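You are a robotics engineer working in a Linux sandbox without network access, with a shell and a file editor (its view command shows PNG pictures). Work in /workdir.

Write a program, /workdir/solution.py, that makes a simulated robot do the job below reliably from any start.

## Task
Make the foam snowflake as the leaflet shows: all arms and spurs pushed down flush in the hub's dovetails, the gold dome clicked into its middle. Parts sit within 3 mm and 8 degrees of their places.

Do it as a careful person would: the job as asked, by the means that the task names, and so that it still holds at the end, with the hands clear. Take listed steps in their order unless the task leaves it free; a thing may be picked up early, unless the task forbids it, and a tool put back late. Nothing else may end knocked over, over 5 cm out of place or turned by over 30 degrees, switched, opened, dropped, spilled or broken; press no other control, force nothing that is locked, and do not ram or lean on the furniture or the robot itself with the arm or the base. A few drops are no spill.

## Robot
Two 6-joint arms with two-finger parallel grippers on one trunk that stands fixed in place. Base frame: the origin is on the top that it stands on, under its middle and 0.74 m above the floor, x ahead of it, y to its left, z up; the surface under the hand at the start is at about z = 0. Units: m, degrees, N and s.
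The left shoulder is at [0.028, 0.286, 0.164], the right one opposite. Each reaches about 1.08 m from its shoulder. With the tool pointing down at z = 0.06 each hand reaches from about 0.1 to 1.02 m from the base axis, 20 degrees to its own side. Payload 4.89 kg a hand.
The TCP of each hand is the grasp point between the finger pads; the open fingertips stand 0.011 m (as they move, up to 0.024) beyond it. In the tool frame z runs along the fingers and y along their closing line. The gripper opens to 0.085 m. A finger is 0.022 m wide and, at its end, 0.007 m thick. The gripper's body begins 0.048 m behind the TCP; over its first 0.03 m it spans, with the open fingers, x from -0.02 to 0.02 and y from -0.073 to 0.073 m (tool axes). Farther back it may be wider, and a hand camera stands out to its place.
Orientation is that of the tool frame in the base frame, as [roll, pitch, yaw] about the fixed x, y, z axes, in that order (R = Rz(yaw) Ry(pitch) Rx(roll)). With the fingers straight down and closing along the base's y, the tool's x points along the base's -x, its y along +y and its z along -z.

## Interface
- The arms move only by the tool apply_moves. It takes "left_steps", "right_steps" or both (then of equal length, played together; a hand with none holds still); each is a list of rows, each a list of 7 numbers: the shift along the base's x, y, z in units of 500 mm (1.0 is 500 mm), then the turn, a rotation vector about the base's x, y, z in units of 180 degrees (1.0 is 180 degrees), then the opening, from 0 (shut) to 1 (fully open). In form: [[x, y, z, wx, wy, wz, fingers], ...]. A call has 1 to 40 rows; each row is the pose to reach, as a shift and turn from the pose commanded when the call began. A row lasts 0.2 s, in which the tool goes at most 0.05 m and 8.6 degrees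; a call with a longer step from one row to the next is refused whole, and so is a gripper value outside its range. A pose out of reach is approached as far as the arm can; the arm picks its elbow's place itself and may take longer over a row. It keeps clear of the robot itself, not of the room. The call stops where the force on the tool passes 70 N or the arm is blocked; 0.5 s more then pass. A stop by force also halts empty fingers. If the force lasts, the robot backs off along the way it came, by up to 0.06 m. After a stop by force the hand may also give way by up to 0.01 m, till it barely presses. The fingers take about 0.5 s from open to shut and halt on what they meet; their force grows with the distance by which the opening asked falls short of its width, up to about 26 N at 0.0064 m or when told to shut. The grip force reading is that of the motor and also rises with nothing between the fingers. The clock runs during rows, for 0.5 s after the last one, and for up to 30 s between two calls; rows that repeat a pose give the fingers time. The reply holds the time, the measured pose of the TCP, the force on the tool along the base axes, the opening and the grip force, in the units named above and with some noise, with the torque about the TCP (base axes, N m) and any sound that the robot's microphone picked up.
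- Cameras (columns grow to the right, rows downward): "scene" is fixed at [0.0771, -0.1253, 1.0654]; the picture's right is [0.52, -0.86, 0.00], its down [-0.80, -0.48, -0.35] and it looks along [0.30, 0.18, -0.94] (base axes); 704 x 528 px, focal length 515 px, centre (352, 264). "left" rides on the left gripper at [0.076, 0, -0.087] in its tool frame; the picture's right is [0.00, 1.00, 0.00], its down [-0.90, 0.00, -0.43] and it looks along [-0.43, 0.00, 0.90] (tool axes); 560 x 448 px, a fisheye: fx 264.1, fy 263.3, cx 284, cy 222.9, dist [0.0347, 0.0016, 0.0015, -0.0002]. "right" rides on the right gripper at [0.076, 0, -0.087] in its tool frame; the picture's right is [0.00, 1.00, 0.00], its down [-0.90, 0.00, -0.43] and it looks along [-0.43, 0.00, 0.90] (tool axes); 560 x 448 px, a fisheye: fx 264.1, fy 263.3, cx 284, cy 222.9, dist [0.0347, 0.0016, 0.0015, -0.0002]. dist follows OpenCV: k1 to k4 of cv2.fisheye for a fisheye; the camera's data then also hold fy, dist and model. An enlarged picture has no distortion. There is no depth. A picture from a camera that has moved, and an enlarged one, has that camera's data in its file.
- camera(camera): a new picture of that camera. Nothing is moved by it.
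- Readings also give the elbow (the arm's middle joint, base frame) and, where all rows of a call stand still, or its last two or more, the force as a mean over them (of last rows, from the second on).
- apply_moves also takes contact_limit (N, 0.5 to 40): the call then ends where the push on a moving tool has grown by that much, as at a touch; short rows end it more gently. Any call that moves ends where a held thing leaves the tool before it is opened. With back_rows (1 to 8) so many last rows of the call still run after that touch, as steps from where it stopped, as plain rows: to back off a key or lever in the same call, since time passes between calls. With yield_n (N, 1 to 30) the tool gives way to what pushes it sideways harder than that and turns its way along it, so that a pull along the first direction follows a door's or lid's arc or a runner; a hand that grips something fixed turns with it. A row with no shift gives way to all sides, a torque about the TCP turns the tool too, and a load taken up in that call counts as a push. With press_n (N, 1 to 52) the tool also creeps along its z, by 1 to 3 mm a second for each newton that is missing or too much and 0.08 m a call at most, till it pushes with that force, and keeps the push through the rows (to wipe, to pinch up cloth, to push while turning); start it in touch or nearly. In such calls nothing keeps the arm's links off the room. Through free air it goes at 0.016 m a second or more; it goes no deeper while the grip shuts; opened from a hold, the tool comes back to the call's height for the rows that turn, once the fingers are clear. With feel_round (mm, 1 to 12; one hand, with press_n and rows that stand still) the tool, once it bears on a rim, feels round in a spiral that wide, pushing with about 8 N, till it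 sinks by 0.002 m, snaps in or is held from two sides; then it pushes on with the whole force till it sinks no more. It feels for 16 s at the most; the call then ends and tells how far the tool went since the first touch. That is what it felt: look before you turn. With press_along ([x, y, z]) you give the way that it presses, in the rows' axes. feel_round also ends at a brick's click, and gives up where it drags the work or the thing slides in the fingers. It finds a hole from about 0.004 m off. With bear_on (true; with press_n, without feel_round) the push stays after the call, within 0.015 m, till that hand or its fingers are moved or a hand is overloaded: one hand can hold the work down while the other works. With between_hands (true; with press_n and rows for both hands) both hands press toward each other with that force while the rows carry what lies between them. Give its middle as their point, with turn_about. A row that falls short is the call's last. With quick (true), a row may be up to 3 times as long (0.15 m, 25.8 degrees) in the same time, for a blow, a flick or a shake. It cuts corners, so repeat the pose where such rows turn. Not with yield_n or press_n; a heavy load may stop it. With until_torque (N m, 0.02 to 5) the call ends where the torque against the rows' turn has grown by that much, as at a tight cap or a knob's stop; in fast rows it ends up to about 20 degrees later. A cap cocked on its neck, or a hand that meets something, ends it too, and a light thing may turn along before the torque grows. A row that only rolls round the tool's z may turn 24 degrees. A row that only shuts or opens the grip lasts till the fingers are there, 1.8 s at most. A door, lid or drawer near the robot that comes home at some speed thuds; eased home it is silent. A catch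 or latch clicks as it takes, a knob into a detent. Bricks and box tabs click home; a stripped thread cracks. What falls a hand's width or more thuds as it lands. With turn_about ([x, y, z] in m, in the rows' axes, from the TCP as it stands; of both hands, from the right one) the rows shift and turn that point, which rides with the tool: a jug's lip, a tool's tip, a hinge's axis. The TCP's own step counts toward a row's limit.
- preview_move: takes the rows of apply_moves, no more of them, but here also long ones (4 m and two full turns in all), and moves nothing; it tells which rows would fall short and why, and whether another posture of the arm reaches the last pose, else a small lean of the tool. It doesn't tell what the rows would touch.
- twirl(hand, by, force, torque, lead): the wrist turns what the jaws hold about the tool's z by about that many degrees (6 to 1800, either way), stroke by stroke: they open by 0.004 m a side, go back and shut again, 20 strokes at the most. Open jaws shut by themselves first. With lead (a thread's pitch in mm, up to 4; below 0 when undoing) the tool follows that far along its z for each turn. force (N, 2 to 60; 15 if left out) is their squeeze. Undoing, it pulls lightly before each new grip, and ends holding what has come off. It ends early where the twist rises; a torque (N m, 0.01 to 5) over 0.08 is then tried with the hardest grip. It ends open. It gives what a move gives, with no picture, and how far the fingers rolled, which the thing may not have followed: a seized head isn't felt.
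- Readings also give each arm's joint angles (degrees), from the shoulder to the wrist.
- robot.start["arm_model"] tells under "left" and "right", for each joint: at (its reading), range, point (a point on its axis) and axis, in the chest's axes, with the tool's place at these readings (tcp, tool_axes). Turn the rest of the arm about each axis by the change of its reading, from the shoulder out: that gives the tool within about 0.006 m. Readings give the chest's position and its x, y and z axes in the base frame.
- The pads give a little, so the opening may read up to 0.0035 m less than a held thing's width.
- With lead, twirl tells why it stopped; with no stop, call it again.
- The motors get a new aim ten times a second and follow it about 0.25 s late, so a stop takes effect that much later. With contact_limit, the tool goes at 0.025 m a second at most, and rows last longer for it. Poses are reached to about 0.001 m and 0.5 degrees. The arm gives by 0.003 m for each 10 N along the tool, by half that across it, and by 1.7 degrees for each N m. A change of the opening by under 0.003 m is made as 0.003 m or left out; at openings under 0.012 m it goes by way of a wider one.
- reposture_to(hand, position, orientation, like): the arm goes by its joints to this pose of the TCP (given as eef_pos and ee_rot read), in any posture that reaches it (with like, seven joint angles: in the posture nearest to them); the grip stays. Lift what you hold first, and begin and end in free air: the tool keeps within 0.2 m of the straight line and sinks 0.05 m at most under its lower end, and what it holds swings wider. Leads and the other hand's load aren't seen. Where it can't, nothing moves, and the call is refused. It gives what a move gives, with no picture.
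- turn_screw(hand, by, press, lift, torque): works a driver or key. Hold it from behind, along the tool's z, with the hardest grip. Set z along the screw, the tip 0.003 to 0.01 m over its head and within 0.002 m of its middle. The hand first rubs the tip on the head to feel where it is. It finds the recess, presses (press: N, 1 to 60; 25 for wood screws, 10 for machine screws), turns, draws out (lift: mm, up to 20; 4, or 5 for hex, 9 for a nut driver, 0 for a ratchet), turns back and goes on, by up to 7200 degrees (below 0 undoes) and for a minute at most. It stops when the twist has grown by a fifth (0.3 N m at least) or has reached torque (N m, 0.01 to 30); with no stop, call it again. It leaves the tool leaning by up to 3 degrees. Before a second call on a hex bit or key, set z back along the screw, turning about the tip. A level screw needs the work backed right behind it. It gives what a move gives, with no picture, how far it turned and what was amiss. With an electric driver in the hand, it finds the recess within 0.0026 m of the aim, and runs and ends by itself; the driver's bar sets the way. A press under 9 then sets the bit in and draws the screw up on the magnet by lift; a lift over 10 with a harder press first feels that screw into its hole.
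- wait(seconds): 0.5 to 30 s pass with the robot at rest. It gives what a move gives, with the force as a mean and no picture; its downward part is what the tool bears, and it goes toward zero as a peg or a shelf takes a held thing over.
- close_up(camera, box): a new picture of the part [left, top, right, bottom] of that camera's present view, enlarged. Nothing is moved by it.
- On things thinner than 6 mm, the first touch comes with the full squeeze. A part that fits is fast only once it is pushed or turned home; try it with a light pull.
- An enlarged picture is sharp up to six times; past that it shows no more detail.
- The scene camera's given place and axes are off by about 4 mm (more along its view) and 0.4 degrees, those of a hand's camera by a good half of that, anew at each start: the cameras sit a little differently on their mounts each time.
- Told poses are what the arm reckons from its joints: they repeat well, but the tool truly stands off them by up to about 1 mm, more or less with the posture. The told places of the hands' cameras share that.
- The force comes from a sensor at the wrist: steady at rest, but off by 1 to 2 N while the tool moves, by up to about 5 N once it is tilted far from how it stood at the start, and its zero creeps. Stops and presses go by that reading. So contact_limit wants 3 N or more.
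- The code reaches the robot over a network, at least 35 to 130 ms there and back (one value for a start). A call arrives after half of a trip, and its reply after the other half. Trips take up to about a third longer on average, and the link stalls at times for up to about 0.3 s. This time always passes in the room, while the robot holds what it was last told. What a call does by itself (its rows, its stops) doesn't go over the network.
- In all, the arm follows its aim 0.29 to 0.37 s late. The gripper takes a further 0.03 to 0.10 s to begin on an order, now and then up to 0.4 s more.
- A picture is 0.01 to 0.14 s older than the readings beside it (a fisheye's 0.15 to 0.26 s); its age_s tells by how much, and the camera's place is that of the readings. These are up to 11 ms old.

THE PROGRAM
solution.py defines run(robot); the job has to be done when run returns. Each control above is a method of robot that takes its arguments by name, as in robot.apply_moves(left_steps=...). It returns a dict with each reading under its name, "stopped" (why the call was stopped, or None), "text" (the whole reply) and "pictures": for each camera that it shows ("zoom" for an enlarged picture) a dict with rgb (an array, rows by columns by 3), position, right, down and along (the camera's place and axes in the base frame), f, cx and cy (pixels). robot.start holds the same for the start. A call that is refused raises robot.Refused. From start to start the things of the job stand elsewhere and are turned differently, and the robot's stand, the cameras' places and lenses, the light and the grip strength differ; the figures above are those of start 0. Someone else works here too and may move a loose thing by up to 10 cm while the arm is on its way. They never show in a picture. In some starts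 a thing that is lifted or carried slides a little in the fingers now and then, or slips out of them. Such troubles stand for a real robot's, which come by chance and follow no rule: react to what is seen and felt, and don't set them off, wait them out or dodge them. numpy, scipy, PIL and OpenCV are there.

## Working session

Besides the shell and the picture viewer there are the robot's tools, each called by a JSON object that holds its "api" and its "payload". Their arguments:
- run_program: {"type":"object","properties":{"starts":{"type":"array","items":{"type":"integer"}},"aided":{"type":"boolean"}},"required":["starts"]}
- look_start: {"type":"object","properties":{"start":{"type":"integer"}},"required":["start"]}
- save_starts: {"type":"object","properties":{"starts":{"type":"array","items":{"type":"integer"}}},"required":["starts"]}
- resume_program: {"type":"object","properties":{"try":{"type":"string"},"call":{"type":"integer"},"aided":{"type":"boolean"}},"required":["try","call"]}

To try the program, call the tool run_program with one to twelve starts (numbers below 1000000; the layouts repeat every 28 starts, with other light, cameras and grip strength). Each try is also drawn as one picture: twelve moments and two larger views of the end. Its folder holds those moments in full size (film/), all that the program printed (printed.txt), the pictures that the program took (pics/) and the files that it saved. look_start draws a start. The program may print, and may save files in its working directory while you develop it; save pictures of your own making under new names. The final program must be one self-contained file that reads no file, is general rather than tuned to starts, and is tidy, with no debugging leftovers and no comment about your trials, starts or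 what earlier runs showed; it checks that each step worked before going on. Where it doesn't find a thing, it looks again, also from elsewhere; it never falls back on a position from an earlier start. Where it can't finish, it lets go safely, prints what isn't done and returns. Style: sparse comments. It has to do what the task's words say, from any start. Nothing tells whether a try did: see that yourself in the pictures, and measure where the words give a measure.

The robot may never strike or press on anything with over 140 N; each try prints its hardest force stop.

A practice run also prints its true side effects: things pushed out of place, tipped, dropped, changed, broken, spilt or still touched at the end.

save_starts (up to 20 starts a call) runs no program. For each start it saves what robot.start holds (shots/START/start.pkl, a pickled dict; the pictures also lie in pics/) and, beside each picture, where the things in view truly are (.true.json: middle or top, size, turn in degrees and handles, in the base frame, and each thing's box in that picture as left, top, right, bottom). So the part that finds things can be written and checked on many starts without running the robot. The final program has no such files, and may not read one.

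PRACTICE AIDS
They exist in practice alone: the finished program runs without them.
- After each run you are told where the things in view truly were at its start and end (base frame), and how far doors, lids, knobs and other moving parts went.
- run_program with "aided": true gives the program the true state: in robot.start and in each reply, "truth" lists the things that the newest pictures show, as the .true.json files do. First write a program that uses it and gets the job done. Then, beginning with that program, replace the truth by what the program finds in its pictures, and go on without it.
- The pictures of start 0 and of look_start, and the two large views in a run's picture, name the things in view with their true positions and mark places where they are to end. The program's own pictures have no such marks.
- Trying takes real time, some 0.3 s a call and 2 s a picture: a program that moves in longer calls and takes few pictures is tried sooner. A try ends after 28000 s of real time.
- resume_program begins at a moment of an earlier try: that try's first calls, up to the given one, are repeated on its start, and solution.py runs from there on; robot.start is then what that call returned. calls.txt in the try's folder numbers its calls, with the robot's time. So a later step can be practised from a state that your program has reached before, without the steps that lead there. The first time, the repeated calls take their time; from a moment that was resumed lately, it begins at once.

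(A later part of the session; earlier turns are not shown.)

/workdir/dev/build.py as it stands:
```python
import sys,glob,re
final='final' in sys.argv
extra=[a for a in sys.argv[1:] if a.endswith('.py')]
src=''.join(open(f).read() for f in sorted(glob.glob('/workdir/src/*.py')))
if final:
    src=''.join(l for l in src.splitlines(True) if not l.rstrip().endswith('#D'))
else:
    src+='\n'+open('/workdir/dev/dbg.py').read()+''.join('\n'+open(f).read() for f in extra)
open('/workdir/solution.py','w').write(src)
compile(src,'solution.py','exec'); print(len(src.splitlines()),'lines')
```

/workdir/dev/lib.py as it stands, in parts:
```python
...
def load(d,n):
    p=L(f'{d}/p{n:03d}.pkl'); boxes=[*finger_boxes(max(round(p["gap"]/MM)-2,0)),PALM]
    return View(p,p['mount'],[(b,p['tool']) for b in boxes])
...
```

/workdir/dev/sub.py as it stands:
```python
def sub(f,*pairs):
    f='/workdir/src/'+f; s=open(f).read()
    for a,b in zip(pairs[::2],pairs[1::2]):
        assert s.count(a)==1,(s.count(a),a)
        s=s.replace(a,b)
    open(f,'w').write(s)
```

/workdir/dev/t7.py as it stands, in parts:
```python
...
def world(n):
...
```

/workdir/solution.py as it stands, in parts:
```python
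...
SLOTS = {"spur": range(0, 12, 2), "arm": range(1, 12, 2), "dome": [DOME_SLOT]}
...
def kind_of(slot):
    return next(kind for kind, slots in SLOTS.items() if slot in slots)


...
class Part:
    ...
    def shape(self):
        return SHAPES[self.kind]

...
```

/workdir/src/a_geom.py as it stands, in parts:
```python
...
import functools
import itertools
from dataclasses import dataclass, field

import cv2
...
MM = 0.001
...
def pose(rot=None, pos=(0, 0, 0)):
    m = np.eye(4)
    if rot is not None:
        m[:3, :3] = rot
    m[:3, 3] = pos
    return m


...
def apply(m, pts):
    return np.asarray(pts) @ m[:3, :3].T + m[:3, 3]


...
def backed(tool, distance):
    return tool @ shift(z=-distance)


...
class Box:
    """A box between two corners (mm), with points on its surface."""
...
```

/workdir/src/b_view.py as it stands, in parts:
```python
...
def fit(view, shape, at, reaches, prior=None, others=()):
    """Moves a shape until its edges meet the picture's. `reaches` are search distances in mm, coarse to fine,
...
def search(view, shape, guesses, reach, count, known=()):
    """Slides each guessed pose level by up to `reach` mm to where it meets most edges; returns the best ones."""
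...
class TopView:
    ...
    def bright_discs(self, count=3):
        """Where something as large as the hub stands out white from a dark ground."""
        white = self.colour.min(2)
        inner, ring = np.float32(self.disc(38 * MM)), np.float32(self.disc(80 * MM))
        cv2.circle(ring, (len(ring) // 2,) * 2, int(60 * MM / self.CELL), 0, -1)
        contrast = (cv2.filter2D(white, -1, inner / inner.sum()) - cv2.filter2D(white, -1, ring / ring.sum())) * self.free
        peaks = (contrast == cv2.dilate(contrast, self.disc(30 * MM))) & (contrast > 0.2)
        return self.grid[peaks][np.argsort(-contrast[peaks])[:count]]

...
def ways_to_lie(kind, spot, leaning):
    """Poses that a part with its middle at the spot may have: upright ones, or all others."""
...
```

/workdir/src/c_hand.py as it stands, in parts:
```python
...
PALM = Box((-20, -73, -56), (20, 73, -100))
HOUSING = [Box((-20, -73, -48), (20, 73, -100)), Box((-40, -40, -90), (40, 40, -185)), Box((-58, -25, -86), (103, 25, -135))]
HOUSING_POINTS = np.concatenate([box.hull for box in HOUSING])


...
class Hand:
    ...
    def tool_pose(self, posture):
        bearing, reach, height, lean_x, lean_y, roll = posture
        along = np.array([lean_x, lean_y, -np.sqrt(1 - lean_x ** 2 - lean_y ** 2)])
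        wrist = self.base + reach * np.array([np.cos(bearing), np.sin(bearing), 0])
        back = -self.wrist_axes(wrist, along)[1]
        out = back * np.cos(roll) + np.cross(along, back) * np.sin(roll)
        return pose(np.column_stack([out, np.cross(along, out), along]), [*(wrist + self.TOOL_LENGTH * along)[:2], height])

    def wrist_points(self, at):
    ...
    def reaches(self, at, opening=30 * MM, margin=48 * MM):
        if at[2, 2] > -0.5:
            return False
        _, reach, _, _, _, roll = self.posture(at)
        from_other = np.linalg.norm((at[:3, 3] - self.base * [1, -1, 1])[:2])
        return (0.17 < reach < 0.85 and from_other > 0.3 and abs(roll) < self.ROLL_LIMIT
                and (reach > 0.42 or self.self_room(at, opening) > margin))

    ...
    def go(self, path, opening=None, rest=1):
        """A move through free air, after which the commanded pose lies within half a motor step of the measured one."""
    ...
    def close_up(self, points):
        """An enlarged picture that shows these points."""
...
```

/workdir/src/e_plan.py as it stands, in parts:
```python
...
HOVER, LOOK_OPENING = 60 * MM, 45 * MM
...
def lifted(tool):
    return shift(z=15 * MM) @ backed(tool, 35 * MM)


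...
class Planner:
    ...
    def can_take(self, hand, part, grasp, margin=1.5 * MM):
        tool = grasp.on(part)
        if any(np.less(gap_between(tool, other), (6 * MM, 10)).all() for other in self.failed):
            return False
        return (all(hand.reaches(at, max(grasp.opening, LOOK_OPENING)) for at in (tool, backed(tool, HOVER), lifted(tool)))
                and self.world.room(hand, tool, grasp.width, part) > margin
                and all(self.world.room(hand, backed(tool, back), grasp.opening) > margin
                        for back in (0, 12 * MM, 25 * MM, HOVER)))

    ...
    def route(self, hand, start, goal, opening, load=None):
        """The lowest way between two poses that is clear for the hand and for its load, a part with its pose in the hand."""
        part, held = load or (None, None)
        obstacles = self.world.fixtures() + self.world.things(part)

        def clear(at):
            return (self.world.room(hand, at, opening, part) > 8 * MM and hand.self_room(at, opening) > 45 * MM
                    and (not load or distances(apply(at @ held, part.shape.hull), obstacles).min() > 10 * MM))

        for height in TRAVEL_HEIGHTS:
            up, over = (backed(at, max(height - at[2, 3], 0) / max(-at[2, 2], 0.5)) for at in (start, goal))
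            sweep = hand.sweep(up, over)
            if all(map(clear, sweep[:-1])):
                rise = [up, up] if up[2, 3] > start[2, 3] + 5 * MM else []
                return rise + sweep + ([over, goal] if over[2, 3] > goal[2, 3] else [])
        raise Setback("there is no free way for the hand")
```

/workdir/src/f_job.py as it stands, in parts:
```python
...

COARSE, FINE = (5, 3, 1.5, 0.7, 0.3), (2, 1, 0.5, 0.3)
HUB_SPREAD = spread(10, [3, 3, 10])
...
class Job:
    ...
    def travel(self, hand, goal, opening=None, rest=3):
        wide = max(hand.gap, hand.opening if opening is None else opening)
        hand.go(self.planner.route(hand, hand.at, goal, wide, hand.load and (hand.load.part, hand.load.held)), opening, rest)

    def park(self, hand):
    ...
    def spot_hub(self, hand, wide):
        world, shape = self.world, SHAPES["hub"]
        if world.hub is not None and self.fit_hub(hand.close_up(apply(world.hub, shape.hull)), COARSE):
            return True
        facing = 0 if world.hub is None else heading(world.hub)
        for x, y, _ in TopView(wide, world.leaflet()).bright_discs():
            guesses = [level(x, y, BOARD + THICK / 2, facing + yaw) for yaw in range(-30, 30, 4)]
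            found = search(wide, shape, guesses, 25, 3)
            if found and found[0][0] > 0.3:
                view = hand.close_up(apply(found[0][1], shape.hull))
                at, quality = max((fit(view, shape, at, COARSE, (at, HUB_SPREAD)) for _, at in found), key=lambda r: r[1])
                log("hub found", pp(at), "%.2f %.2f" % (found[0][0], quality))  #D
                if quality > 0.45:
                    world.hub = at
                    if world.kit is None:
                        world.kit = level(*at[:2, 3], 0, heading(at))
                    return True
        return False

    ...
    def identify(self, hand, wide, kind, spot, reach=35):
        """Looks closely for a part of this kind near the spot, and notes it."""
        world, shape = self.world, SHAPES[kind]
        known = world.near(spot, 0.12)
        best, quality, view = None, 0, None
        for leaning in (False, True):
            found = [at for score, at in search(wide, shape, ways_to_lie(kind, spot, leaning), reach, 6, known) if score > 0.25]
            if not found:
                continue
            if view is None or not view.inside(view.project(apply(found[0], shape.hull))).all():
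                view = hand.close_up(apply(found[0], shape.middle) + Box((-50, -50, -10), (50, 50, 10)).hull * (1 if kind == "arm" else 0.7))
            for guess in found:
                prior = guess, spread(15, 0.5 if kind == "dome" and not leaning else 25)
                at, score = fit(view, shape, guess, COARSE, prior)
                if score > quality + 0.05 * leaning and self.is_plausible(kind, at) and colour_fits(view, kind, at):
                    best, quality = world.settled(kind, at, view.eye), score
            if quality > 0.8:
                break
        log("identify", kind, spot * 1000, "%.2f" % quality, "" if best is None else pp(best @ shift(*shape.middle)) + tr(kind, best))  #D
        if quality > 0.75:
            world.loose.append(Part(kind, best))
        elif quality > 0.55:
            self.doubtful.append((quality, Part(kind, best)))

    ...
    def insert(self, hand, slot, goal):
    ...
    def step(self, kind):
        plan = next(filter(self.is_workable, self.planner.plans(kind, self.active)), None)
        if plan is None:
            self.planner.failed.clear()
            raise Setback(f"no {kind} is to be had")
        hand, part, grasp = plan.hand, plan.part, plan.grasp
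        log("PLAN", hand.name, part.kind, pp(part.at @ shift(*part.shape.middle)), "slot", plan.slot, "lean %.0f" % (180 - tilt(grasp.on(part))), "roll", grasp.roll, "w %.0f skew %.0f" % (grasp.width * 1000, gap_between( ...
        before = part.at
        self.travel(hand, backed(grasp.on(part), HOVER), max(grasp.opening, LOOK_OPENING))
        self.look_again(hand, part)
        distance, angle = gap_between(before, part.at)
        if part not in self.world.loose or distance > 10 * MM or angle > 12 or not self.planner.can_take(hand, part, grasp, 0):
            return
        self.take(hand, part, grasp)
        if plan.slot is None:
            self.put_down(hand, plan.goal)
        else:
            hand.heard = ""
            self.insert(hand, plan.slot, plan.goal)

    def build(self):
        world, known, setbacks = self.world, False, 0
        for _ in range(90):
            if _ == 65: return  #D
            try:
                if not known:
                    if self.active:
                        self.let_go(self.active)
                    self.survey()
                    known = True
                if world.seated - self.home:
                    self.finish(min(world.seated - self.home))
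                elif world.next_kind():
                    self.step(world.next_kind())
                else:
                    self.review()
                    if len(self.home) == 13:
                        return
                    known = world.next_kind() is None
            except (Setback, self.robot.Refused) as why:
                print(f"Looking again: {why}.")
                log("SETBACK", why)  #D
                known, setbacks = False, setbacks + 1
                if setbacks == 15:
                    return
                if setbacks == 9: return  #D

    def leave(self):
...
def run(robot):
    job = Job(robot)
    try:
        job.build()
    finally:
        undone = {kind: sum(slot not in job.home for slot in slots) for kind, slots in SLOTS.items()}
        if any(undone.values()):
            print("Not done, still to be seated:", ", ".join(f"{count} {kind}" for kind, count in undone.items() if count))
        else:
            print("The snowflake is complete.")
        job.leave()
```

```bash
cd /workdir; cat > /tmp/e2.py <<'E'
import sys; sys.path.insert(0,'/workdir/dev')
from sub import sub
sub('b_view.py',
"""        contrast = (cv2.filter2D(white, -1, inner / inner.sum()) - cv2.filter2D(white, -1, ring / ring.sum())) * self.free
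""","""        inside, around = (cv2.filter2D(white, -1, kernel / kernel.sum()) for kernel in (inner, ring))
        contrast = (inside - around) * self.free
""")
sub('c_hand.py',
"""HOUSING = [Box((-20, -73, -48), (20, 73, -100)), Box((-40, -40, -90), (40, 40, -185)), Box((-58, -25, -86), (103, 25, -135))]
""","""HOUSING = [Box((-20, -73, -48), (20, 73, -100)), Box((-40, -40, -90), (40, 40, -185)),
           Box((-58, -25, -86), (103, 25, -135))]
""",
"""        return pose(np.column_stack([out, np.cross(along, out), along]), [*(wrist + self.TOOL_LENGTH * along)[:2], height])
""","""        x, y, _ = wrist + self.TOOL_LENGTH * along
        return pose(np.column_stack([out, np.cross(along, out), along]), [x, y, height])
""")
sub('e_plan.py',
"""        return (all(hand.reaches(at, max(grasp.opening, LOOK_OPENING)) for at in (tool, backed(tool, HOVER), lifted(tool)))
""","""        wide = max(grasp.opening, LOOK_OPENING)
        return (all(hand.reaches(at, wide) for at in (tool, backed(tool, HOVER), lifted(tool)))
""",
'''"""The lowest way between two poses that is clear for the hand and for its load, a part with its pose in the hand."""''',
'''"""The lowest clear way between two poses; `load` is a held part with its pose in the hand."""''')
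sub('f_job.py',
"""        hand.go(self.planner.route(hand, hand.at, goal, wide, hand.load and (hand.load.part, hand.load.held)), opening, rest)
""","""        load = hand.load and (hand.load.part, hand.load.held)
        hand.go(self.planner.route(hand, hand.at, goal, wide, load), opening, rest)
""",
"""                at, quality = max((fit(view, shape, at, COARSE, (at, HUB_SPREAD)) for _, at in found), key=lambda r: r[1])
""","""                results = [fit(view, shape, guess, COARSE, (guess, HUB_SPREAD)) for _, guess in found]
                at, quality = max(results, key=lambda result: result[1])
""",
"""            found = [at for score, at in search(wide, shape, ways_to_lie(kind, spot, leaning), reach, 6, known) if score > 0.25]
""","""            guesses = ways_to_lie(kind, spot, leaning)
            found = [at for score, at in search(wide, shape, guesses, reach, 6, known) if score > 0.25]
""",
"""                view = hand.close_up(apply(found[0], shape.middle) + Box((-50, -50, -10), (50, 50, 10)).hull * (1 if kind == "arm" else 0.7))
""","""                around = Box((-50, -50, -10), (50, 50, 10)).hull * (1 if kind == "arm" else 0.7)
                view = hand.close_up(apply(found[0], shape.middle) + around)
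""",
"""        if part not in self.world.loose or distance > 10 * MM or angle > 12 or not self.planner.can_take(hand, part, grasp, 0):
""","""        moved = part not in self.world.loose or distance > 10 * MM or angle > 12
        if moved or not self.planner.can_take(hand, part, grasp, 0):
""",
"""        undone = {kind: sum(slot not in job.home for slot in slots) for kind, slots in SLOTS.items()}
        if any(undone.values()):
            print("Not done, still to be seated:", ", ".join(f"{count} {kind}" for kind, count in undone.items() if count))
""","""        undone = Counter(kind_of(slot) for slot in range(13) if slot not in job.home)
        if undone:
            print("Not done, still to be seated:", ", ".join(f"{count} {kind}" for kind, count in undone.items()))
""",
"""        for _ in range(90):
            if _ == 65: return  #D
""","""        for _ in range(MOST_STEPS):
""",
"""                if setbacks == 15:
                    return
                if setbacks == 9: return  #D
""","""                if setbacks == MOST_SETBACKS:
                    return
""",
"""COARSE, FINE = (5, 3""","""MOST_STEPS, MOST_SETBACKS = 100, 15
COARSE, FINE = (5, 3""")
sub('a_geom.py',"import itertools\n","import itertools\nfrom collections import Counter\n")
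E
python /tmp/e2.py; python dev/build.py final; awk 'length>120{print FILENAME": "FNR": "length}' solution.py; grep -nE "\b(log|keep|pp|tr|logmove)\(" solution.py; python -m pyflakes solution.py 2>&1 | head; cat dev/dbg.py | head -60
```

```text
1592 lines
411:    small = cv2.GaussianBlur(np.log(small.astype(np.float32) + 20), (0, 0), 0.7)
450:        self.colour = np.log(view.sample(uv) + 8)
493:    red, _, blue = np.log(view.sample(view.project(inner)[None])[0] + 8).T
python3.13: No module named pyflakes
import pickle, time
np.set_printoptions(precision=2, suppress=True, linewidth=200)
LOG = open('log.txt', 'w', buffering=1)
_n = [0]; _t0 = time.time(); _rt = [0]; KEEP = [True]
def log(*a): print('%4.0f' % _rt[0], *a, file=LOG)
def pp(m): return f"{m[:3,3]*1000} rpy {Rotation.from_matrix(m[:3,:3]).as_euler('xyz',degrees=True)}"
def logmove(h, to, r):
    _rt[0] = r.get('t', 0)
    extra = [l for l in r['text'].split('\n') if l.startswith('heard')]
    log('   mv', h.name[0], h.at[:3, 3] * 1000, 'err', untwist(inv(to) @ h.at) * [1e3, 1e3, 1e3, 57.3, 57.3, 57.3], 'F', h.force, 'gap %.1f' % (h.gap * 1000), (r['stopped'] or '')[:90], *extra)
def keep(h, pic):
    _n[0] += 1
    p = dict(pic); p['tool'] = h.at; p['gap'] = h.gap; p['mount'] = h.mount
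    pickle.dump(p, open('p%03d.pkl' % _n[0], 'wb'))
    log('   pic', _n[0], h.name[0], pic['rgb'].shape[:2])
TRUTH = [[]]
class _Spy:
    def __init__(s, r): s._r = r
    def __getattr__(s, n):
        a = getattr(s._r, n)
        if n == 'Refused' or not callable(a): return a
        def f(**k):
            out = a(**k)
            if out.get('truth'): TRUTH[0] = out['truth']['things'] if isinstance(out['truth'], dict) else out['truth']
            return out
        return f
def tr(kind, at):
    c = [t for t in TRUTH[0] if t['name'].endswith(kind)]
    if not c: return ''
    m = apply(at, SHAPES[kind].middle if kind != 'dome' else [0, 0, .006])
    t = min(c, key=lambda t: np.linalg.norm(t['centre'] - m))
    return 'TRUE %s yaw %.0f tilt %.0f seen-true %s' % (np.array(t['centre']) * 1000, t['yaw'], t['tilt'], (m - t['centre']) * 1000)
_run = run
def run(robot): return _run(_Spy(robot))
```

{"api": "run_program", "payload": {"starts": [100,101,102,103,104,105,106,107,108,109,110,111]}}

```text
start 100: the program ran to its end; ended at 615 s after 430 calls; force stops 0; side effects: none; picture: runs/024_start100/film.png
truly, at the start (base frame, m): snowflake arm middle [0.285, 0.415, 0.022], turned 90.0 degrees; snowflake spur middle [0.277, -0.05, 0.022], turned 118.0 degrees; snowflake arm middle [0.288, -0.329, 0.022], turned 163.0 degrees; snowflake spur middle [0.196, 0.075, 0.008], turned -112.0 degrees; snowflake arm middle [0.275, 0.209, 0.022], turned 28.0 degrees; snowflake spur middle [0.498, 0.264, 0.022], turned 168.0 degrees; snowflake arm middle [0.197, -0.149, 0.017], turned 54.0 degrees; snowflake spur middle [0.306, -0.124, 0.022], turned 171.0 degrees; snowflake arm middle [0.502, 0.415, 0.022], turned 68.0 degrees; snowflake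 spur middle [0.173, 0.3, 0.01], turned -117.0 degrees; snowflake arm middle [0.451, -0.225, 0.022], turned -15.0 degrees; snowflake spur middle [0.4, -0.073, 0.022], turned 156.0 degrees; centre dome middle [0.533, -0.309, 0.028], turned -26.0 degrees; snowflake leaflet middle [0.636, 0.03, 0.145], turned -90.0 degrees; snowflake kit board middle [0.479, 0.03, 0.012], turned -90.0 degrees; snowflake hub middle [0.377, 0.03, 0.022], turned -90.0 degrees
truly, at the end (base frame, m): snowflake arm middle [0.377, 0.123, 0.022], turned 90.0 degrees; snowflake spur middle [0.342, 0.09, 0.022], turned 120.0 degrees; snowflake arm middle [0.377, -0.062, 0.022], turned -90.0 degrees; snowflake spur middle [0.411, -0.03, 0.022], turned -61.0 degrees; snowflake arm middle [0.297, -0.016, 0.022], turned -150.0 degrees; snowflake spur middle [0.446, 0.03, 0.022], turned 0.0 degrees; snowflake arm middle [0.297, 0.076, 0.022], turned 150.0 degrees; snowflake spur middle [0.412, 0.09, 0.022], turned 60.0 degrees; snowflake arm middle [0.456, 0.076, 0.022], turned 30.0 degrees; snowflake spur middle [0.342, -0.03, 0.022], turned -122.0 degrees; snowflake arm middle [0.457, -0.016, 0.022], turned -30.0 degrees; snowflake spur middle [0.307, 0.03, 0.022], turned -180.0 degrees; centre dome middle [0.377, 0.03, 0.038], turned 4.0 degrees
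Looking again: the spur is not between the fingers.
The snowflake is complete.

start 101: the program ran to its end; ended at 633 s after 387 calls; force stops 0; side effects: none; picture: runs/024_start101/film.png
truly, at the start (base frame, m): snowflake arm middle [0.192, 0.288, 0.018], turned 153.0 degrees; snowflake spur middle [0.275, -0.023, 0.022], turned -15.0 degrees; snowflake arm middle [0.501, -0.386, 0.022], turned -108.0 degrees; snowflake spur middle [0.482, -0.3, 0.022], turned -159.0 degrees; snowflake arm middle [0.329, 0.302, 0.022], turned -71.0 degrees; snowflake spur middle [0.267, -0.091, 0.022], turned 110.0 degrees; snowflake arm middle [0.235, -0.293, 0.022], turned 154.0 degrees; snowflake spur middle [0.393, -0.275, 0.022], turned 113.0 degrees; snowflake arm middle [0.303, 0.159, 0.022], turned 0.0 degrees; snowflake spur middle [0.2, 0.092, 0.008], turned -92.0 degrees; snowflake arm middle [0.463, -0.146, 0.022], turned -152.0 degrees; snowflake spur middle [0.342, 0.084, 0.022], turned 29.0 degrees; centre dome middle [0.56, -0.284, 0.028], turned -170.0 degrees; snowflake leaflet middle [0.636, -0.02, 0.145], turned -90.0 degrees; snowflake kit board middle [0.479, -0.02, 0.012], turned -90.0 degrees; snowflake hub middle [0.377, -0.02, 0.022], turned -90.0 degrees
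truly, at the end (base frame, m): snowflake arm middle [0.377, 0.073, 0.022], turned 90.0 degrees; snowflake spur middle [0.447, -0.02, 0.022], turned 0.0 degrees; snowflake arm middle [0.296, 0.027, 0.022], turned 150.0 degrees; snowflake spur middle [0.343, -0.08, 0.022], turned -119.0 degrees; snowflake arm middle [0.377, -0.112, 0.022], turned -90.0 degrees; snowflake spur middle [0.342, 0.04, 0.022], turned 120.0 degrees; snowflake arm middle [0.457, 0.026, 0.022], turned 30.0 degrees; snowflake spur middle [0.308, -0.02, 0.022], turned 180.0 degrees; snowflake arm middle [0.297, -0.066, 0.022], turned -150.0 degrees; snowflake spur middle [0.411, -0.079, 0.022], turned -60.0 degrees; snowflake arm middle [0.457, -0.066, 0.022], turned -30.0 degrees; snowflake spur middle [0.412, 0.04, 0.022], turned 60.0 degrees; centre dome middle [0.377, -0.02, 0.038], turned -140.0 degrees
The snowflake is complete.

start 102: the program ran to its end; ended at 648 s after 416 calls; force stops 0; side effects: none; picture: runs/024_start102/film.png
truly, at the start (base frame, m): snowflake arm middle [0.253, 0.345, 0.022], turned -173.0 degrees; snowflake spur middle [0.169, 0.116, 0.01], turned 165.0 degrees; snowflake arm middle [0.249, -0.074, 0.022], turned 39.0 degrees; snowflake spur middle [0.431, -0.123, 0.022], turned 41.0 degrees; snowflake arm middle [0.496, 0.364, 0.022], turned -16.0 degrees; snowflake spur middle [0.241, 0.144, 0.022], turned -61.0 degrees; snowflake arm middle [0.26, -0.306, 0.022], turned 93.0 degrees; snowflake spur middle [0.198, 0.031, 0.008], turned 114.0 degrees; snowflake arm middle [0.183, 0.245, 0.017], turned -149.0 degrees; snowflake spur middle [0.382, 0.122, 0.022], turned 144.0 degrees; snowflake arm middle [0.38, -0.274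, 0.022], turned 20.0 degrees; snowflake spur middle [0.34, -0.401, 0.022], turned -64.0 degrees; centre dome middle [0.528, -0.292, 0.028], turned 4.0 degrees; snowflake leaflet middle [0.636, -0.02, 0.145], turned -90.0 degrees; snowflake kit board middle [0.479, -0.02, 0.012], turned -90.0 degrees; snowflake hub middle [0.377, -0.02, 0.022], turned -90.0 degrees
truly, at the end (base frame, m): snowflake arm middle [0.457, -0.066, 0.022], turned -30.0 degrees; snowflake spur middle [0.309, -0.02, 0.022], turned -180.0 degrees; snowflake arm middle [0.297, 0.027, 0.022], turned 150.0 degrees; snowflake spur middle [0.412, 0.04, 0.022], turned 60.0 degrees; snowflake arm middle [0.298, -0.067, 0.022], turned -150.0 degrees; snowflake spur middle [0.412, -0.079, 0.022], turned -60.0 degrees; snowflake arm middle [0.378, -0.112, 0.022], turned -90.0 degrees; snowflake spur middle [0.343, -0.08, 0.022], turned -120.0 degrees; snowflake arm middle [0.377, 0.072, 0.022], turned 90.0 degrees; snowflake spur middle [0.342, 0.04, 0.022], turned 120.0 degrees; snowflake arm middle [0.458, 0.027, 0.022], turned 30.0 degrees; snowflake spur middle [0.446, -0.02, 0.022], turned 0.0 degrees; centre dome middle [0.378, -0.02, 0.038], turned 35.0 degrees
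The snowflake is complete.

start 103: the program ran to its end; ended at 617 s after 452 calls; force stops 0; side effects: none; picture: runs/024_start103/film.png
truly, at the start (base frame, m): snowflake arm middle [0.277, 0.083, 0.022], turned 178.0 degrees; snowflake spur middle [0.221, -0.001, 0.022], turned -74.0 degrees; snowflake arm middle [0.301, -0.211, 0.022], turned 151.0 degrees; snowflake spur middle [0.428, -0.152, 0.022], turned -23.0 degrees; snowflake arm middle [0.367, 0.281, 0.022], turned 85.0 degrees; snowflake spur middle [0.189, 0.257, 0.01], turned -110.0 degrees; snowflake arm middle [0.196, -0.301, 0.016], turned 85.0 degrees; snowflake spur middle [0.188, -0.149, 0.01], turned -180.0 degrees; snowflake arm middle [0.461, 0.095, 0.022], turned 22.0 degrees; snowflake spur middle [0.305, 0.372, 0.022], turned 11.0 degrees; snowflake arm middle [0.412, -0.377, 0.022], turned -19.0 degrees; snowflake spur middle [0.413, -0.293, 0.022], turned -19.0 degrees; centre dome middle [0.538, -0.283, 0.028], turned -28.0 degrees; snowflake leaflet middle [0.636, -0.02, 0.145], turned -90.0 degrees; snowflake kit board middle [0.479, -0.02, 0.012], turned -90.0 degrees; snowflake hub middle [0.377, -0.02, 0.022], turned -90.0 degrees
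truly, at the end (base frame, m): snowflake arm middle [0.297, -0.066, 0.022], turned -150.0 degrees; snowflake spur middle [0.342, 0.041, 0.022], turned 120.0 degrees; snowflake arm middle [0.297, 0.027, 0.022], turned 150.0 degrees; snowflake spur middle [0.446, -0.02, 0.022], turned 0.0 degrees; snowflake arm middle [0.377, 0.072, 0.022], turned 90.0 degrees; snowflake spur middle [0.342, -0.08, 0.022], turned -120.0 degrees; snowflake arm middle [0.377, -0.113, 0.022], turned -90.0 degrees; snowflake spur middle [0.307, -0.02, 0.022], turned -179.0 degrees; snowflake arm middle [0.457, 0.026, 0.022], turned 30.0 degrees; snowflake spur middle [0.411, -0.08, 0.022], turned -60.0 degrees; snowflake arm middle [0.457, -0.066, 0.022], turned -30.0 degrees; snowflake spur middle [0.411, 0.04, 0.022], turned 60.0 degrees; centre dome middle [0.377, -0.02, 0.038], turned 2.0 degrees
Looking again: the spur has slid too far in the fingers.
Looking again: stopped in row 16 (left hand): the held thing left the tool; the commanded pose is now the measured one.
The snowflake is complete.

start 104: the program ran to its end; ended at 557 s after 387 calls; force stops 0; side effects: none; picture: runs/024_start104/film.png
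truly, at the start (base frame, m): snowflake arm middle [0.125, 0.008, 0.01], turned 42.0 degrees; snowflake spur middle [0.384, 0.119, 0.022], turned -134.0 degrees; snowflake arm middle [0.215, -0.339, 0.022], turned -17.0 degrees; snowflake spur middle [0.149, -0.244, 0.01], turned 55.0 degrees; snowflake arm middle [0.305, 0.366, 0.022], turned 98.0 degrees; snowflake spur middle [0.285, 0.109, 0.022], turned -16.0 degrees; snowflake arm middle [0.206, -0.132, 0.022], turned 52.0 degrees; snowflake spur middle [0.324, -0.221, 0.022], turned -142.0 degrees; snowflake arm middle [0.236, 0.205, 0.022], turned -57.0 degrees; snowflake spur middle [0.228, 0.039, 0.022], turned -94.0 degrees; snowflake arm middle [0.363, -0.349, 0.022], turned -33.0 degrees; snowflake spur middle [0.422, 0.029, 0.022], turned 116.0 degrees; centre dome middle [0.461, -0.22, 0.029], turned -90.0 degrees; snowflake leaflet middle [0.586, -0.02, 0.145], turned -90.0 degrees; snowflake kit board middle [0.429, -0.02, 0.012], turned -90.0 degrees; snowflake hub middle [0.327, -0.02, 0.022], turned -90.0 degrees
truly, at the end (base frame, m): snowflake arm middle [0.247, -0.068, 0.022], turned -149.0 degrees; snowflake spur middle [0.258, -0.02, 0.022], turned 178.0 degrees; snowflake arm middle [0.246, 0.025, 0.022], turned 151.0 degrees; snowflake spur middle [0.361, 0.04, 0.022], turned 60.0 degrees; snowflake arm middle [0.325, 0.072, 0.022], turned 91.0 degrees; snowflake spur middle [0.396, -0.02, 0.022], turned -1.0 degrees; snowflake arm middle [0.406, 0.028, 0.022], turned 31.0 degrees; snowflake spur middle [0.293, -0.08, 0.022], turned -120.0 degrees; snowflake arm middle [0.328, -0.113, 0.022], turned -89.0 degrees; snowflake spur middle [0.362, -0.079, 0.022], turned -59.0 degrees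; snowflake arm middle [0.408, -0.065, 0.022], turned -29.0 degrees; snowflake spur middle [0.291, 0.039, 0.022], turned 121.0 degrees; centre dome middle [0.327, -0.02, 0.038], turned -59.0 degrees
The snowflake is complete.

start 105: the program ran to its end; ended at 612 s after 398 calls; force stops 0; side effects: none; picture: runs/024_start105/film.png
truly, at the start (base frame, m): snowflake arm middle [0.288, 0.323, 0.022], turned 79.0 degrees; snowflake spur middle [0.208, 0.343, 0.019], turned 28.0 degrees; snowflake arm middle [0.183, -0.087, 0.017], turned -10.0 degrees; snowflake spur middle [0.388, -0.107, 0.022], turned -162.0 degrees; snowflake arm middle [0.498, 0.287, 0.022], turned -38.0 degrees; snowflake spur middle [0.255, 0.004, 0.022], turned -73.0 degrees; snowflake arm middle [0.293, -0.319, 0.022], turned -129.0 degrees; snowflake spur middle [0.469, -0.116, 0.022], turned 115.0 degrees; snowflake arm middle [0.193, 0.226, 0.015], turned -93.0 degrees; snowflake spur middle [0.326, 0.246, 0.022], turned 176.0 degrees; snowflake arm middle [0.411, -0.251, 0.022], turned -123.0 degrees; snowflake spur middle [0.191, -0.243, 0.008], turned -113.0 degrees; centre dome middle [0.511, -0.22, 0.029], turned -90.0 degrees; snowflake leaflet middle [0.636, -0.02, 0.145], turned -90.0 degrees; snowflake kit board middle [0.479, -0.02, 0.012], turned -90.0 degrees; snowflake hub middle [0.377, -0.02, 0.022], turned -90.0 degrees
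truly, at the end (base frame, m): snowflake arm middle [0.457, 0.026, 0.022], turned 30.0 degrees; snowflake spur middle [0.412, -0.08, 0.022], turned -60.0 degrees; snowflake arm middle [0.298, 0.027, 0.022], turned 150.0 degrees; snowflake spur middle [0.308, -0.02, 0.022], turned -179.0 degrees; snowflake arm middle [0.297, -0.066, 0.022], turned -150.0 degrees; snowflake spur middle [0.342, -0.08, 0.022], turned -120.0 degrees; snowflake arm middle [0.457, -0.066, 0.022], turned -30.0 degrees; snowflake spur middle [0.343, 0.04, 0.022], turned 120.0 degrees; snowflake arm middle [0.377, 0.073, 0.022], turned 90.0 degrees; snowflake spur middle [0.412, 0.04, 0.022], turned 60.0 degrees; snowflake arm middle [0.377, -0.112, 0.022], turned -90.0 degrees; snowflake spur middle [0.447, -0.02, 0.022], turned 0.0 degrees; centre dome middle [0.377, -0.02, 0.038], turned -60.0 degrees
The snowflake is complete.

start 106: the program ran to its end; ended at 549 s after 358 calls; force stops 0; side effects: none; picture: runs/024_start106/film.png
truly, at the start (base frame, m): snowflake arm middle [0.474, 0.342, 0.022], turned -127.0 degrees; snowflake spur middle [0.427, 0.114, 0.022], turned 119.0 degrees; snowflake arm middle [0.318, -0.328, 0.022], turned -163.0 degrees; snowflake spur middle [0.247, 0.01, 0.022], turned 104.0 degrees; snowflake arm middle [0.367, 0.281, 0.022], turned 85.0 degrees; snowflake spur middle [0.235, 0.094, 0.022], turned 122.0 degrees; snowflake arm middle [0.429, -0.136, 0.022], turned 28.0 degrees; snowflake spur middle [0.301, -0.198, 0.022], turned 112.0 degrees; snowflake arm middle [0.495, 0.021, 0.022], turned -88.0 degrees; snowflake spur middle [0.241, -0.116, 0.022], turned -105.0 degrees; snowflake arm middle [0.174, -0.283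, 0.01], turned 85.0 degrees; snowflake spur middle [0.309, -0.116, 0.022], turned 59.0 degrees; centre dome middle [0.511, -0.22, 0.029], turned -90.0 degrees; snowflake leaflet middle [0.636, -0.02, 0.145], turned -90.0 degrees; snowflake kit board middle [0.479, -0.02, 0.012], turned -90.0 degrees; snowflake hub middle [0.377, -0.02, 0.022], turned -90.0 degrees
truly, at the end (base frame, m): snowflake arm middle [0.457, -0.067, 0.022], turned -31.0 degrees; snowflake spur middle [0.411, -0.08, 0.022], turned -60.0 degrees; snowflake arm middle [0.378, -0.113, 0.022], turned -90.0 degrees; snowflake spur middle [0.447, -0.02, 0.022], turned 0.0 degrees; snowflake arm middle [0.457, 0.025, 0.022], turned 30.0 degrees; snowflake spur middle [0.308, -0.02, 0.022], turned -179.0 degrees; snowflake arm middle [0.298, 0.026, 0.022], turned 150.0 degrees; snowflake spur middle [0.342, 0.04, 0.022], turned 120.0 degrees; snowflake arm middle [0.297, -0.066, 0.022], turned -150.0 degrees; snowflake spur middle [0.343, -0.08, 0.022], turned -120.0 degrees; snowflake arm middle [0.378, 0.072, 0.022], turned 90.0 degrees; snowflake spur middle [0.412, 0.04, 0.022], turned 60.0 degrees; centre dome middle [0.377, -0.02, 0.038], turned -60.0 degrees
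The snowflake is complete.

start 107: the program ran to its end; ended at 577 s after 382 calls; force stops 0; side effects: none; picture: runs/024_start107/film.png
truly, at the start (base frame, m): snowflake arm middle [0.199, 0.113, 0.022], turned -6.0 degrees; snowflake spur middle [0.197, -0.01, 0.022], turned -115.0 degrees; snowflake arm middle [0.258, -0.332, 0.022], turned 180.0 degrees; snowflake spur middle [0.324, 0.088, 0.022], turned -101.0 degrees; snowflake arm middle [0.391, 0.193, 0.022], turned -37.0 degrees; snowflake spur middle [0.359, 0.384, 0.022], turned 98.0 degrees; snowflake arm middle [0.194, -0.114, 0.022], turned -137.0 degrees; snowflake spur middle [0.367, -0.142, 0.022], turned 19.0 degrees; snowflake arm middle [0.462, 0.313, 0.022], turned -176.0 degrees; snowflake spur middle [0.209, 0.357, 0.022], turned 129.0 degrees; snowflake arm middle [0.437, -0.375, 0.022], turned -100.0 degrees; snowflake spur middle [0.311, -0.255, 0.022], turned -23.0 degrees; centre dome middle [0.49, -0.278, 0.028], turned 78.0 degrees; snowflake leaflet middle [0.586, -0.02, 0.145], turned -90.0 degrees; snowflake kit board middle [0.429, -0.02, 0.012], turned -90.0 degrees; snowflake hub middle [0.327, -0.02, 0.022], turned -90.0 degrees
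truly, at the end (base frame, m): snowflake arm middle [0.408, -0.067, 0.022], turned -30.0 degrees; snowflake spur middle [0.362, -0.079, 0.022], turned -60.0 degrees; snowflake arm middle [0.408, 0.026, 0.022], turned 30.0 degrees; snowflake spur middle [0.292, -0.08, 0.022], turned -120.0 degrees; snowflake arm middle [0.328, -0.112, 0.022], turned -90.0 degrees; snowflake spur middle [0.292, 0.04, 0.022], turned 120.0 degrees; snowflake arm middle [0.248, -0.066, 0.022], turned -150.0 degrees; snowflake spur middle [0.362, 0.04, 0.022], turned 60.0 degrees; snowflake arm middle [0.328, 0.073, 0.022], turned 90.0 degrees; snowflake spur middle [0.259, -0.02, 0.022], turned -180.0 degrees; snowflake arm middle [0.248, 0.026, 0.022], turned 150.0 degrees; snowflake spur middle [0.396, -0.02, 0.022], turned 0.0 degrees; centre dome middle [0.327, -0.02, 0.038], turned 108.0 degrees
The snowflake is complete.

start 108: the program ran to its end; ended at 546 s after 378 calls; force stops 0; side effects: none; picture: runs/024_start108/film.png
truly, at the start (base frame, m): snowflake arm middle [0.24, 0.098, 0.022], turned 153.0 degrees; snowflake spur middle [0.178, -0.111, 0.01], turned -80.0 degrees; snowflake arm middle [0.261, -0.319, 0.022], turned -176.0 degrees; snowflake spur middle [0.27, -0.153, 0.022], turned 124.0 degrees; snowflake arm middle [0.374, 0.143, 0.022], turned -60.0 degrees; snowflake arm middle [0.361, -0.321, 0.022], turned -95.0 degrees; snowflake spur middle [0.403, -0.172, 0.022], turned 48.0 degrees; snowflake arm middle [0.453, 0.271, 0.022], turned -108.0 degrees; snowflake spur middle [0.292, 0.221, 0.022], turned -119.0 degrees; snowflake arm middle [0.471, -0.284, 0.022], turned 180.0 degrees; snowflake spur middle [0.499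, -0.067, 0.022], turned 150.0 degrees; centre dome middle [0.511, -0.22, 0.029], turned -90.0 degrees; snowflake leaflet middle [0.636, -0.02, 0.145], turned -90.0 degrees; snowflake kit board middle [0.479, -0.02, 0.012], turned -90.0 degrees; snowflake hub middle [0.377, -0.02, 0.022], turned -90.0 degrees
truly, at the end (base frame, m): snowflake arm middle [0.377, 0.073, 0.022], turned 90.0 degrees; snowflake spur middle [0.343, -0.08, 0.022], turned -120.0 degrees; snowflake arm middle [0.458, 0.026, 0.022], turned 30.0 degrees; snowflake spur middle [0.343, 0.04, 0.022], turned 120.0 degrees; snowflake arm middle [0.297, -0.067, 0.022], turned -150.0 degrees; snowflake spur middle [0.446, -0.02, 0.022], turned 0.0 degrees; snowflake arm middle [0.298, 0.026, 0.022], turned 149.0 degrees; snowflake spur middle [0.412, 0.039, 0.022], turned 60.0 degrees; snowflake arm middle [0.377, -0.113, 0.022], turned -90.0 degrees; snowflake spur middle [0.411, -0.08, 0.022], turned -61.0 degrees; snowflake arm middle [0.457, -0.066, 0.022], turned -30.0 degrees; snowflake spur middle [0.308, -0.02, 0.022], turned 180.0 degrees; centre dome middle [0.377, -0.02, 0.038], turned -60.0 degrees
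The snowflake is complete.

start 109: the program ran to its end; ended at 895 s after 599 calls; force stops 0; side effects: none; picture: runs/024_start109/film.png
truly, at the start (base frame, m): snowflake arm middle [0.24, 0.401, 0.022], turned 91.0 degrees; snowflake spur middle [0.176, 0.407, 0.022], turned 96.0 degrees; snowflake arm middle [0.204, -0.212, 0.022], turned 3.0 degrees; snowflake spur middle [0.128, -0.062, 0.01], turned 121.0 degrees; snowflake arm middle [0.36, 0.471, 0.022], turned 74.0 degrees; snowflake spur middle [0.15, 0.251, 0.01], turned -119.0 degrees; snowflake arm middle [0.199, 0.085, 0.022], turned -169.0 degrees; snowflake spur middle [0.433, 0.128, 0.022], turned -59.0 degrees; snowflake arm middle [0.418, 0.259, 0.022], turned -15.0 degrees; snowflake spur middle [0.245, 0.253, 0.022], turned 33.0 degrees; snowflake arm middle [0.442, -0.214, 0.022], turned -151.0 degrees; snowflake spur middle [0.322, -0.183, 0.022], turned -152.0 degrees; centre dome middle [0.483, -0.124, 0.028], turned 88.0 degrees; snowflake leaflet middle [0.586, 0.13, 0.145], turned -90.0 degrees; snowflake hub middle [0.327, 0.13, 0.022], turned -90.0 degrees; snowflake kit board middle [0.429, 0.13, 0.012], turned -90.0 degrees
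truly, at the end (base frame, m): snowflake arm middle [0.327, 0.222, 0.022], turned 90.0 degrees; snowflake spur middle [0.258, 0.13, 0.022], turned 179.0 degrees; snowflake arm middle [0.247, 0.084, 0.022], turned -150.0 degrees; snowflake spur middle [0.292, 0.19, 0.022], turned 119.0 degrees; snowflake arm middle [0.406, 0.176, 0.022], turned 30.0 degrees; snowflake spur middle [0.361, 0.19, 0.022], turned 59.0 degrees; snowflake arm middle [0.247, 0.176, 0.022], turned 150.0 degrees; snowflake spur middle [0.292, 0.07, 0.022], turned -120.0 degrees; snowflake arm middle [0.407, 0.084, 0.022], turned -30.0 degrees; snowflake spur middle [0.396, 0.13, 0.022], turned 0.0 degrees; snowflake arm middle [0.327, 0.037, 0.022], turned -90.0 degrees; snowflake spur middle [0.362, 0.069, 0.022], turned -60.0 degrees; centre dome middle [0.327, 0.13, 0.038], turned 118.0 degrees
Looking again: stopped in row 9 (left hand): the held thing left the tool; the commanded pose is now the measured one.
Looking again: no spur is to be had.
Looking again: no spur is to be had.
Looking again: the arm fell short.
The snowflake is complete.

start 110: the program ran to its end; ended at 546 s after 376 calls; force stops 0; side effects: none; picture: runs/024_start110/film.png
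truly, at the start (base frame, m): snowflake arm middle [0.276, 0.264, 0.022], turned -79.0 degrees; snowflake spur middle [0.33, 0.08, 0.022], turned 4.0 degrees; snowflake arm middle [0.3, -0.349, 0.022], turned -157.0 degrees; snowflake spur middle [0.201, -0.205, 0.017], turned -1.0 degrees; snowflake arm middle [0.367, 0.281, 0.022], turned 85.0 degrees; snowflake spur middle [0.177, 0.082, 0.01], turned -91.0 degrees; snowflake arm middle [0.189, -0.1, 0.017], turned 141.0 degrees; snowflake spur middle [0.395, -0.153, 0.022], turned 62.0 degrees; snowflake arm middle [0.454, 0.289, 0.022], turned 110.0 degrees; snowflake spur middle [0.47, -0.08, 0.022], turned 80.0 degrees; snowflake arm middle [0.447, -0.331, 0.022], turned 96.0 degrees; snowflake spur middle [0.191, -0.273, 0.01], turned 71.0 degrees; centre dome middle [0.53, -0.344, 0.028], turned -178.0 degrees; snowflake leaflet middle [0.636, -0.02, 0.145], turned -90.0 degrees; snowflake kit board middle [0.479, -0.02, 0.012], turned -90.0 degrees; snowflake hub middle [0.377, -0.02, 0.022], turned -90.0 degrees
truly, at the end (base frame, m): snowflake arm middle [0.458, -0.067, 0.022], turned -30.0 degrees; snowflake spur middle [0.447, -0.02, 0.022], turned 0.0 degrees; snowflake arm middle [0.378, -0.113, 0.022], turned -90.0 degrees; snowflake spur middle [0.342, -0.08, 0.022], turned -120.0 degrees; snowflake arm middle [0.297, -0.066, 0.022], turned -150.0 degrees; snowflake spur middle [0.412, -0.08, 0.022], turned -60.0 degrees; snowflake arm middle [0.298, 0.026, 0.022], turned 150.0 degrees; snowflake spur middle [0.411, 0.04, 0.022], turned 61.0 degrees; snowflake arm middle [0.458, 0.026, 0.022], turned 30.0 degrees; snowflake spur middle [0.342, 0.04, 0.022], turned 120.0 degrees; snowflake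 arm middle [0.378, 0.073, 0.022], turned 90.0 degrees; snowflake spur middle [0.309, -0.02, 0.022], turned 180.0 degrees; centre dome middle [0.377, -0.02, 0.038], turned -148.0 degrees
The snowflake is complete.

start 111: the program ran to its end; ended at 672 s after 436 calls; force stops 0; side effects: none; picture: runs/024_start111/film.png
truly, at the start (base frame, m): snowflake arm middle [0.308, 0.262, 0.022], turned 90.0 degrees; snowflake spur middle [0.472, 0.266, 0.022], turned -30.0 degrees; snowflake arm middle [0.323, -0.063, 0.022], turned 177.0 degrees; snowflake spur middle [0.202, -0.274, 0.011], turned -126.0 degrees; snowflake arm middle [0.367, 0.381, 0.022], turned 85.0 degrees; snowflake spur middle [0.178, 0.354, 0.01], turned 177.0 degrees; snowflake arm middle [0.351, -0.265, 0.022], turned -81.0 degrees; snowflake spur middle [0.223, 0.197, 0.022], turned -172.0 degrees; snowflake arm middle [0.452, 0.381, 0.022], turned 93.0 degrees; snowflake spur middle [0.292, 0.063, 0.022], turned -80.0 degrees; snowflake arm middle [0.181, -0.141, 0.01], turned -60.0 degrees; snowflake spur middle [0.474, -0.309, 0.022], turned -180.0 degrees; centre dome middle [0.546, -0.231, 0.028], turned 75.0 degrees; snowflake leaflet middle [0.636, 0.08, 0.145], turned -90.0 degrees; snowflake kit board middle [0.479, 0.08, 0.012], turned -90.0 degrees; snowflake hub middle [0.377, 0.08, 0.022], turned -90.0 degrees
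truly, at the end (base frame, m): snowflake arm middle [0.377, 0.172, 0.022], turned 90.0 degrees; snowflake spur middle [0.446, 0.08, 0.022], turned 0.0 degrees; snowflake arm middle [0.297, 0.127, 0.022], turned 150.0 degrees; snowflake spur middle [0.343, 0.02, 0.022], turned -120.0 degrees; snowflake arm middle [0.457, 0.126, 0.022], turned 30.0 degrees; snowflake spur middle [0.343, 0.14, 0.022], turned 120.0 degrees; snowflake arm middle [0.457, 0.034, 0.022], turned -30.0 degrees; snowflake spur middle [0.308, 0.08, 0.022], turned 180.0 degrees; snowflake arm middle [0.297, 0.034, 0.022], turned -150.0 degrees; snowflake spur middle [0.412, 0.02, 0.022], turned -60.0 degrees; snowflake arm middle [0.377, -0.012, 0.022], turned -90.0 degrees; snowflake spur middle [0.412, 0.14, 0.022], turned 60.0 degrees; centre dome middle [0.377, 0.08, 0.038], turned 107.0 degrees
Looking again: the spur is not between the fingers.
The snowflake is complete.
```

View /workdir/runs/024_start109/film.png

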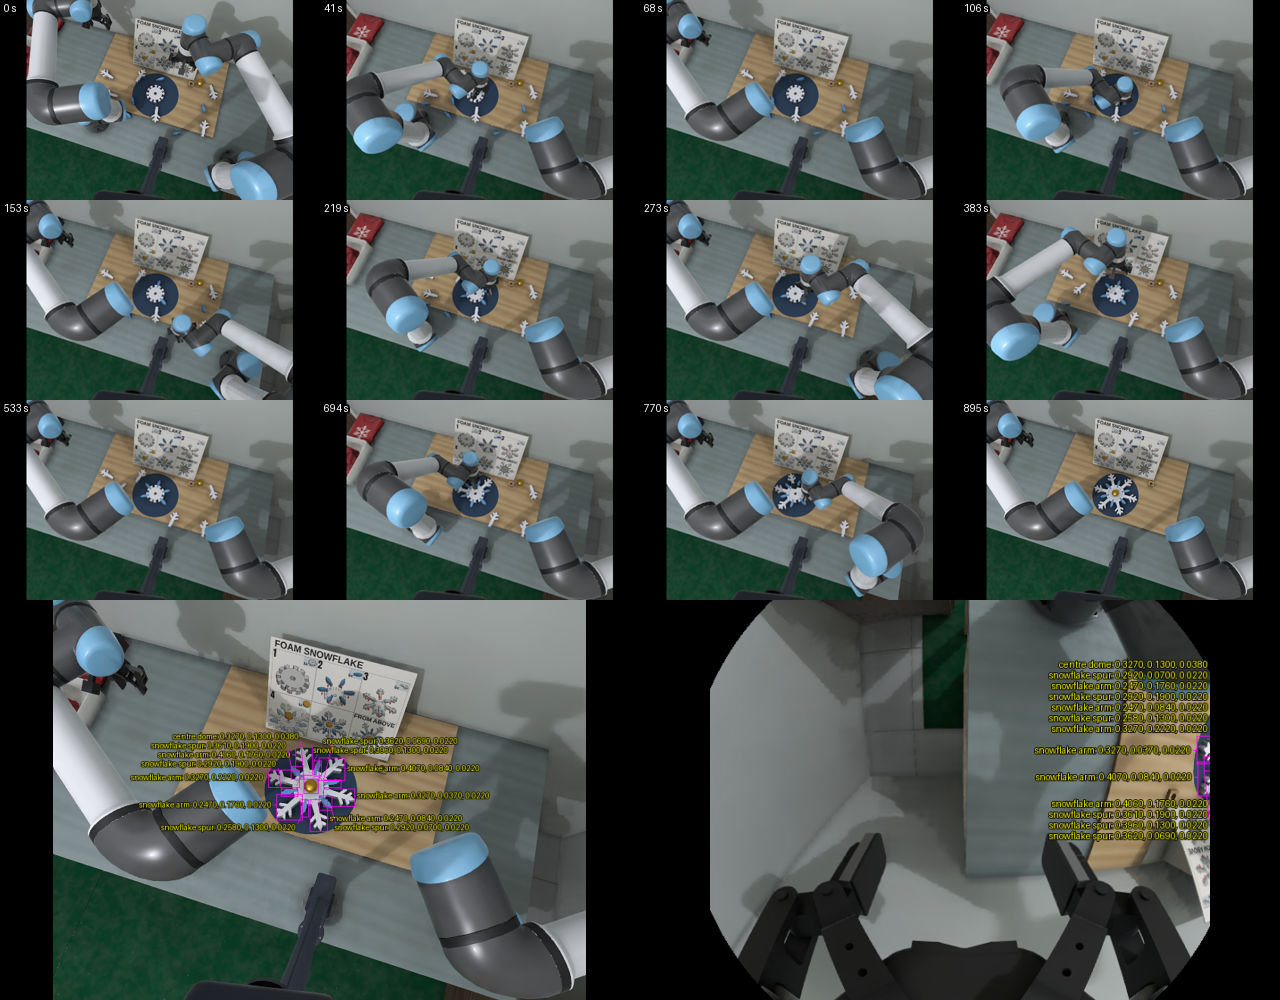

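```bash
cd /workdir; cp solution.py dev/final_024.py; ls runs/024_start109 runs/024_start109/film; ls runs/024_start109/pics | wc -l; grep -n "left the tool" runs/024_start109/calls.txt | cut -c1-250; head -5 runs/024_start109/calls.txt | cut -c1-250
```

```text
runs/024_start109:
calls.txt
film
film.png
pics
printed.txt
solution.py

runs/024_start109/film:
00_0s.png
01_41s.png
02_68s.png
03_106s.png
04_153s.png
05_219s.png
06_273s.png
07_383s.png
08_533s.png
09_694s.png
10_770s.png
11_895s.png
500
1 1.1 s wait
2 3.3 s apply_moves
3 3.5 s preview_move
4 5.5 s apply_moves
5 5.6 s camera
```

```bash
cd /workdir; python dev/build.py
```

```text
1647 lines
```

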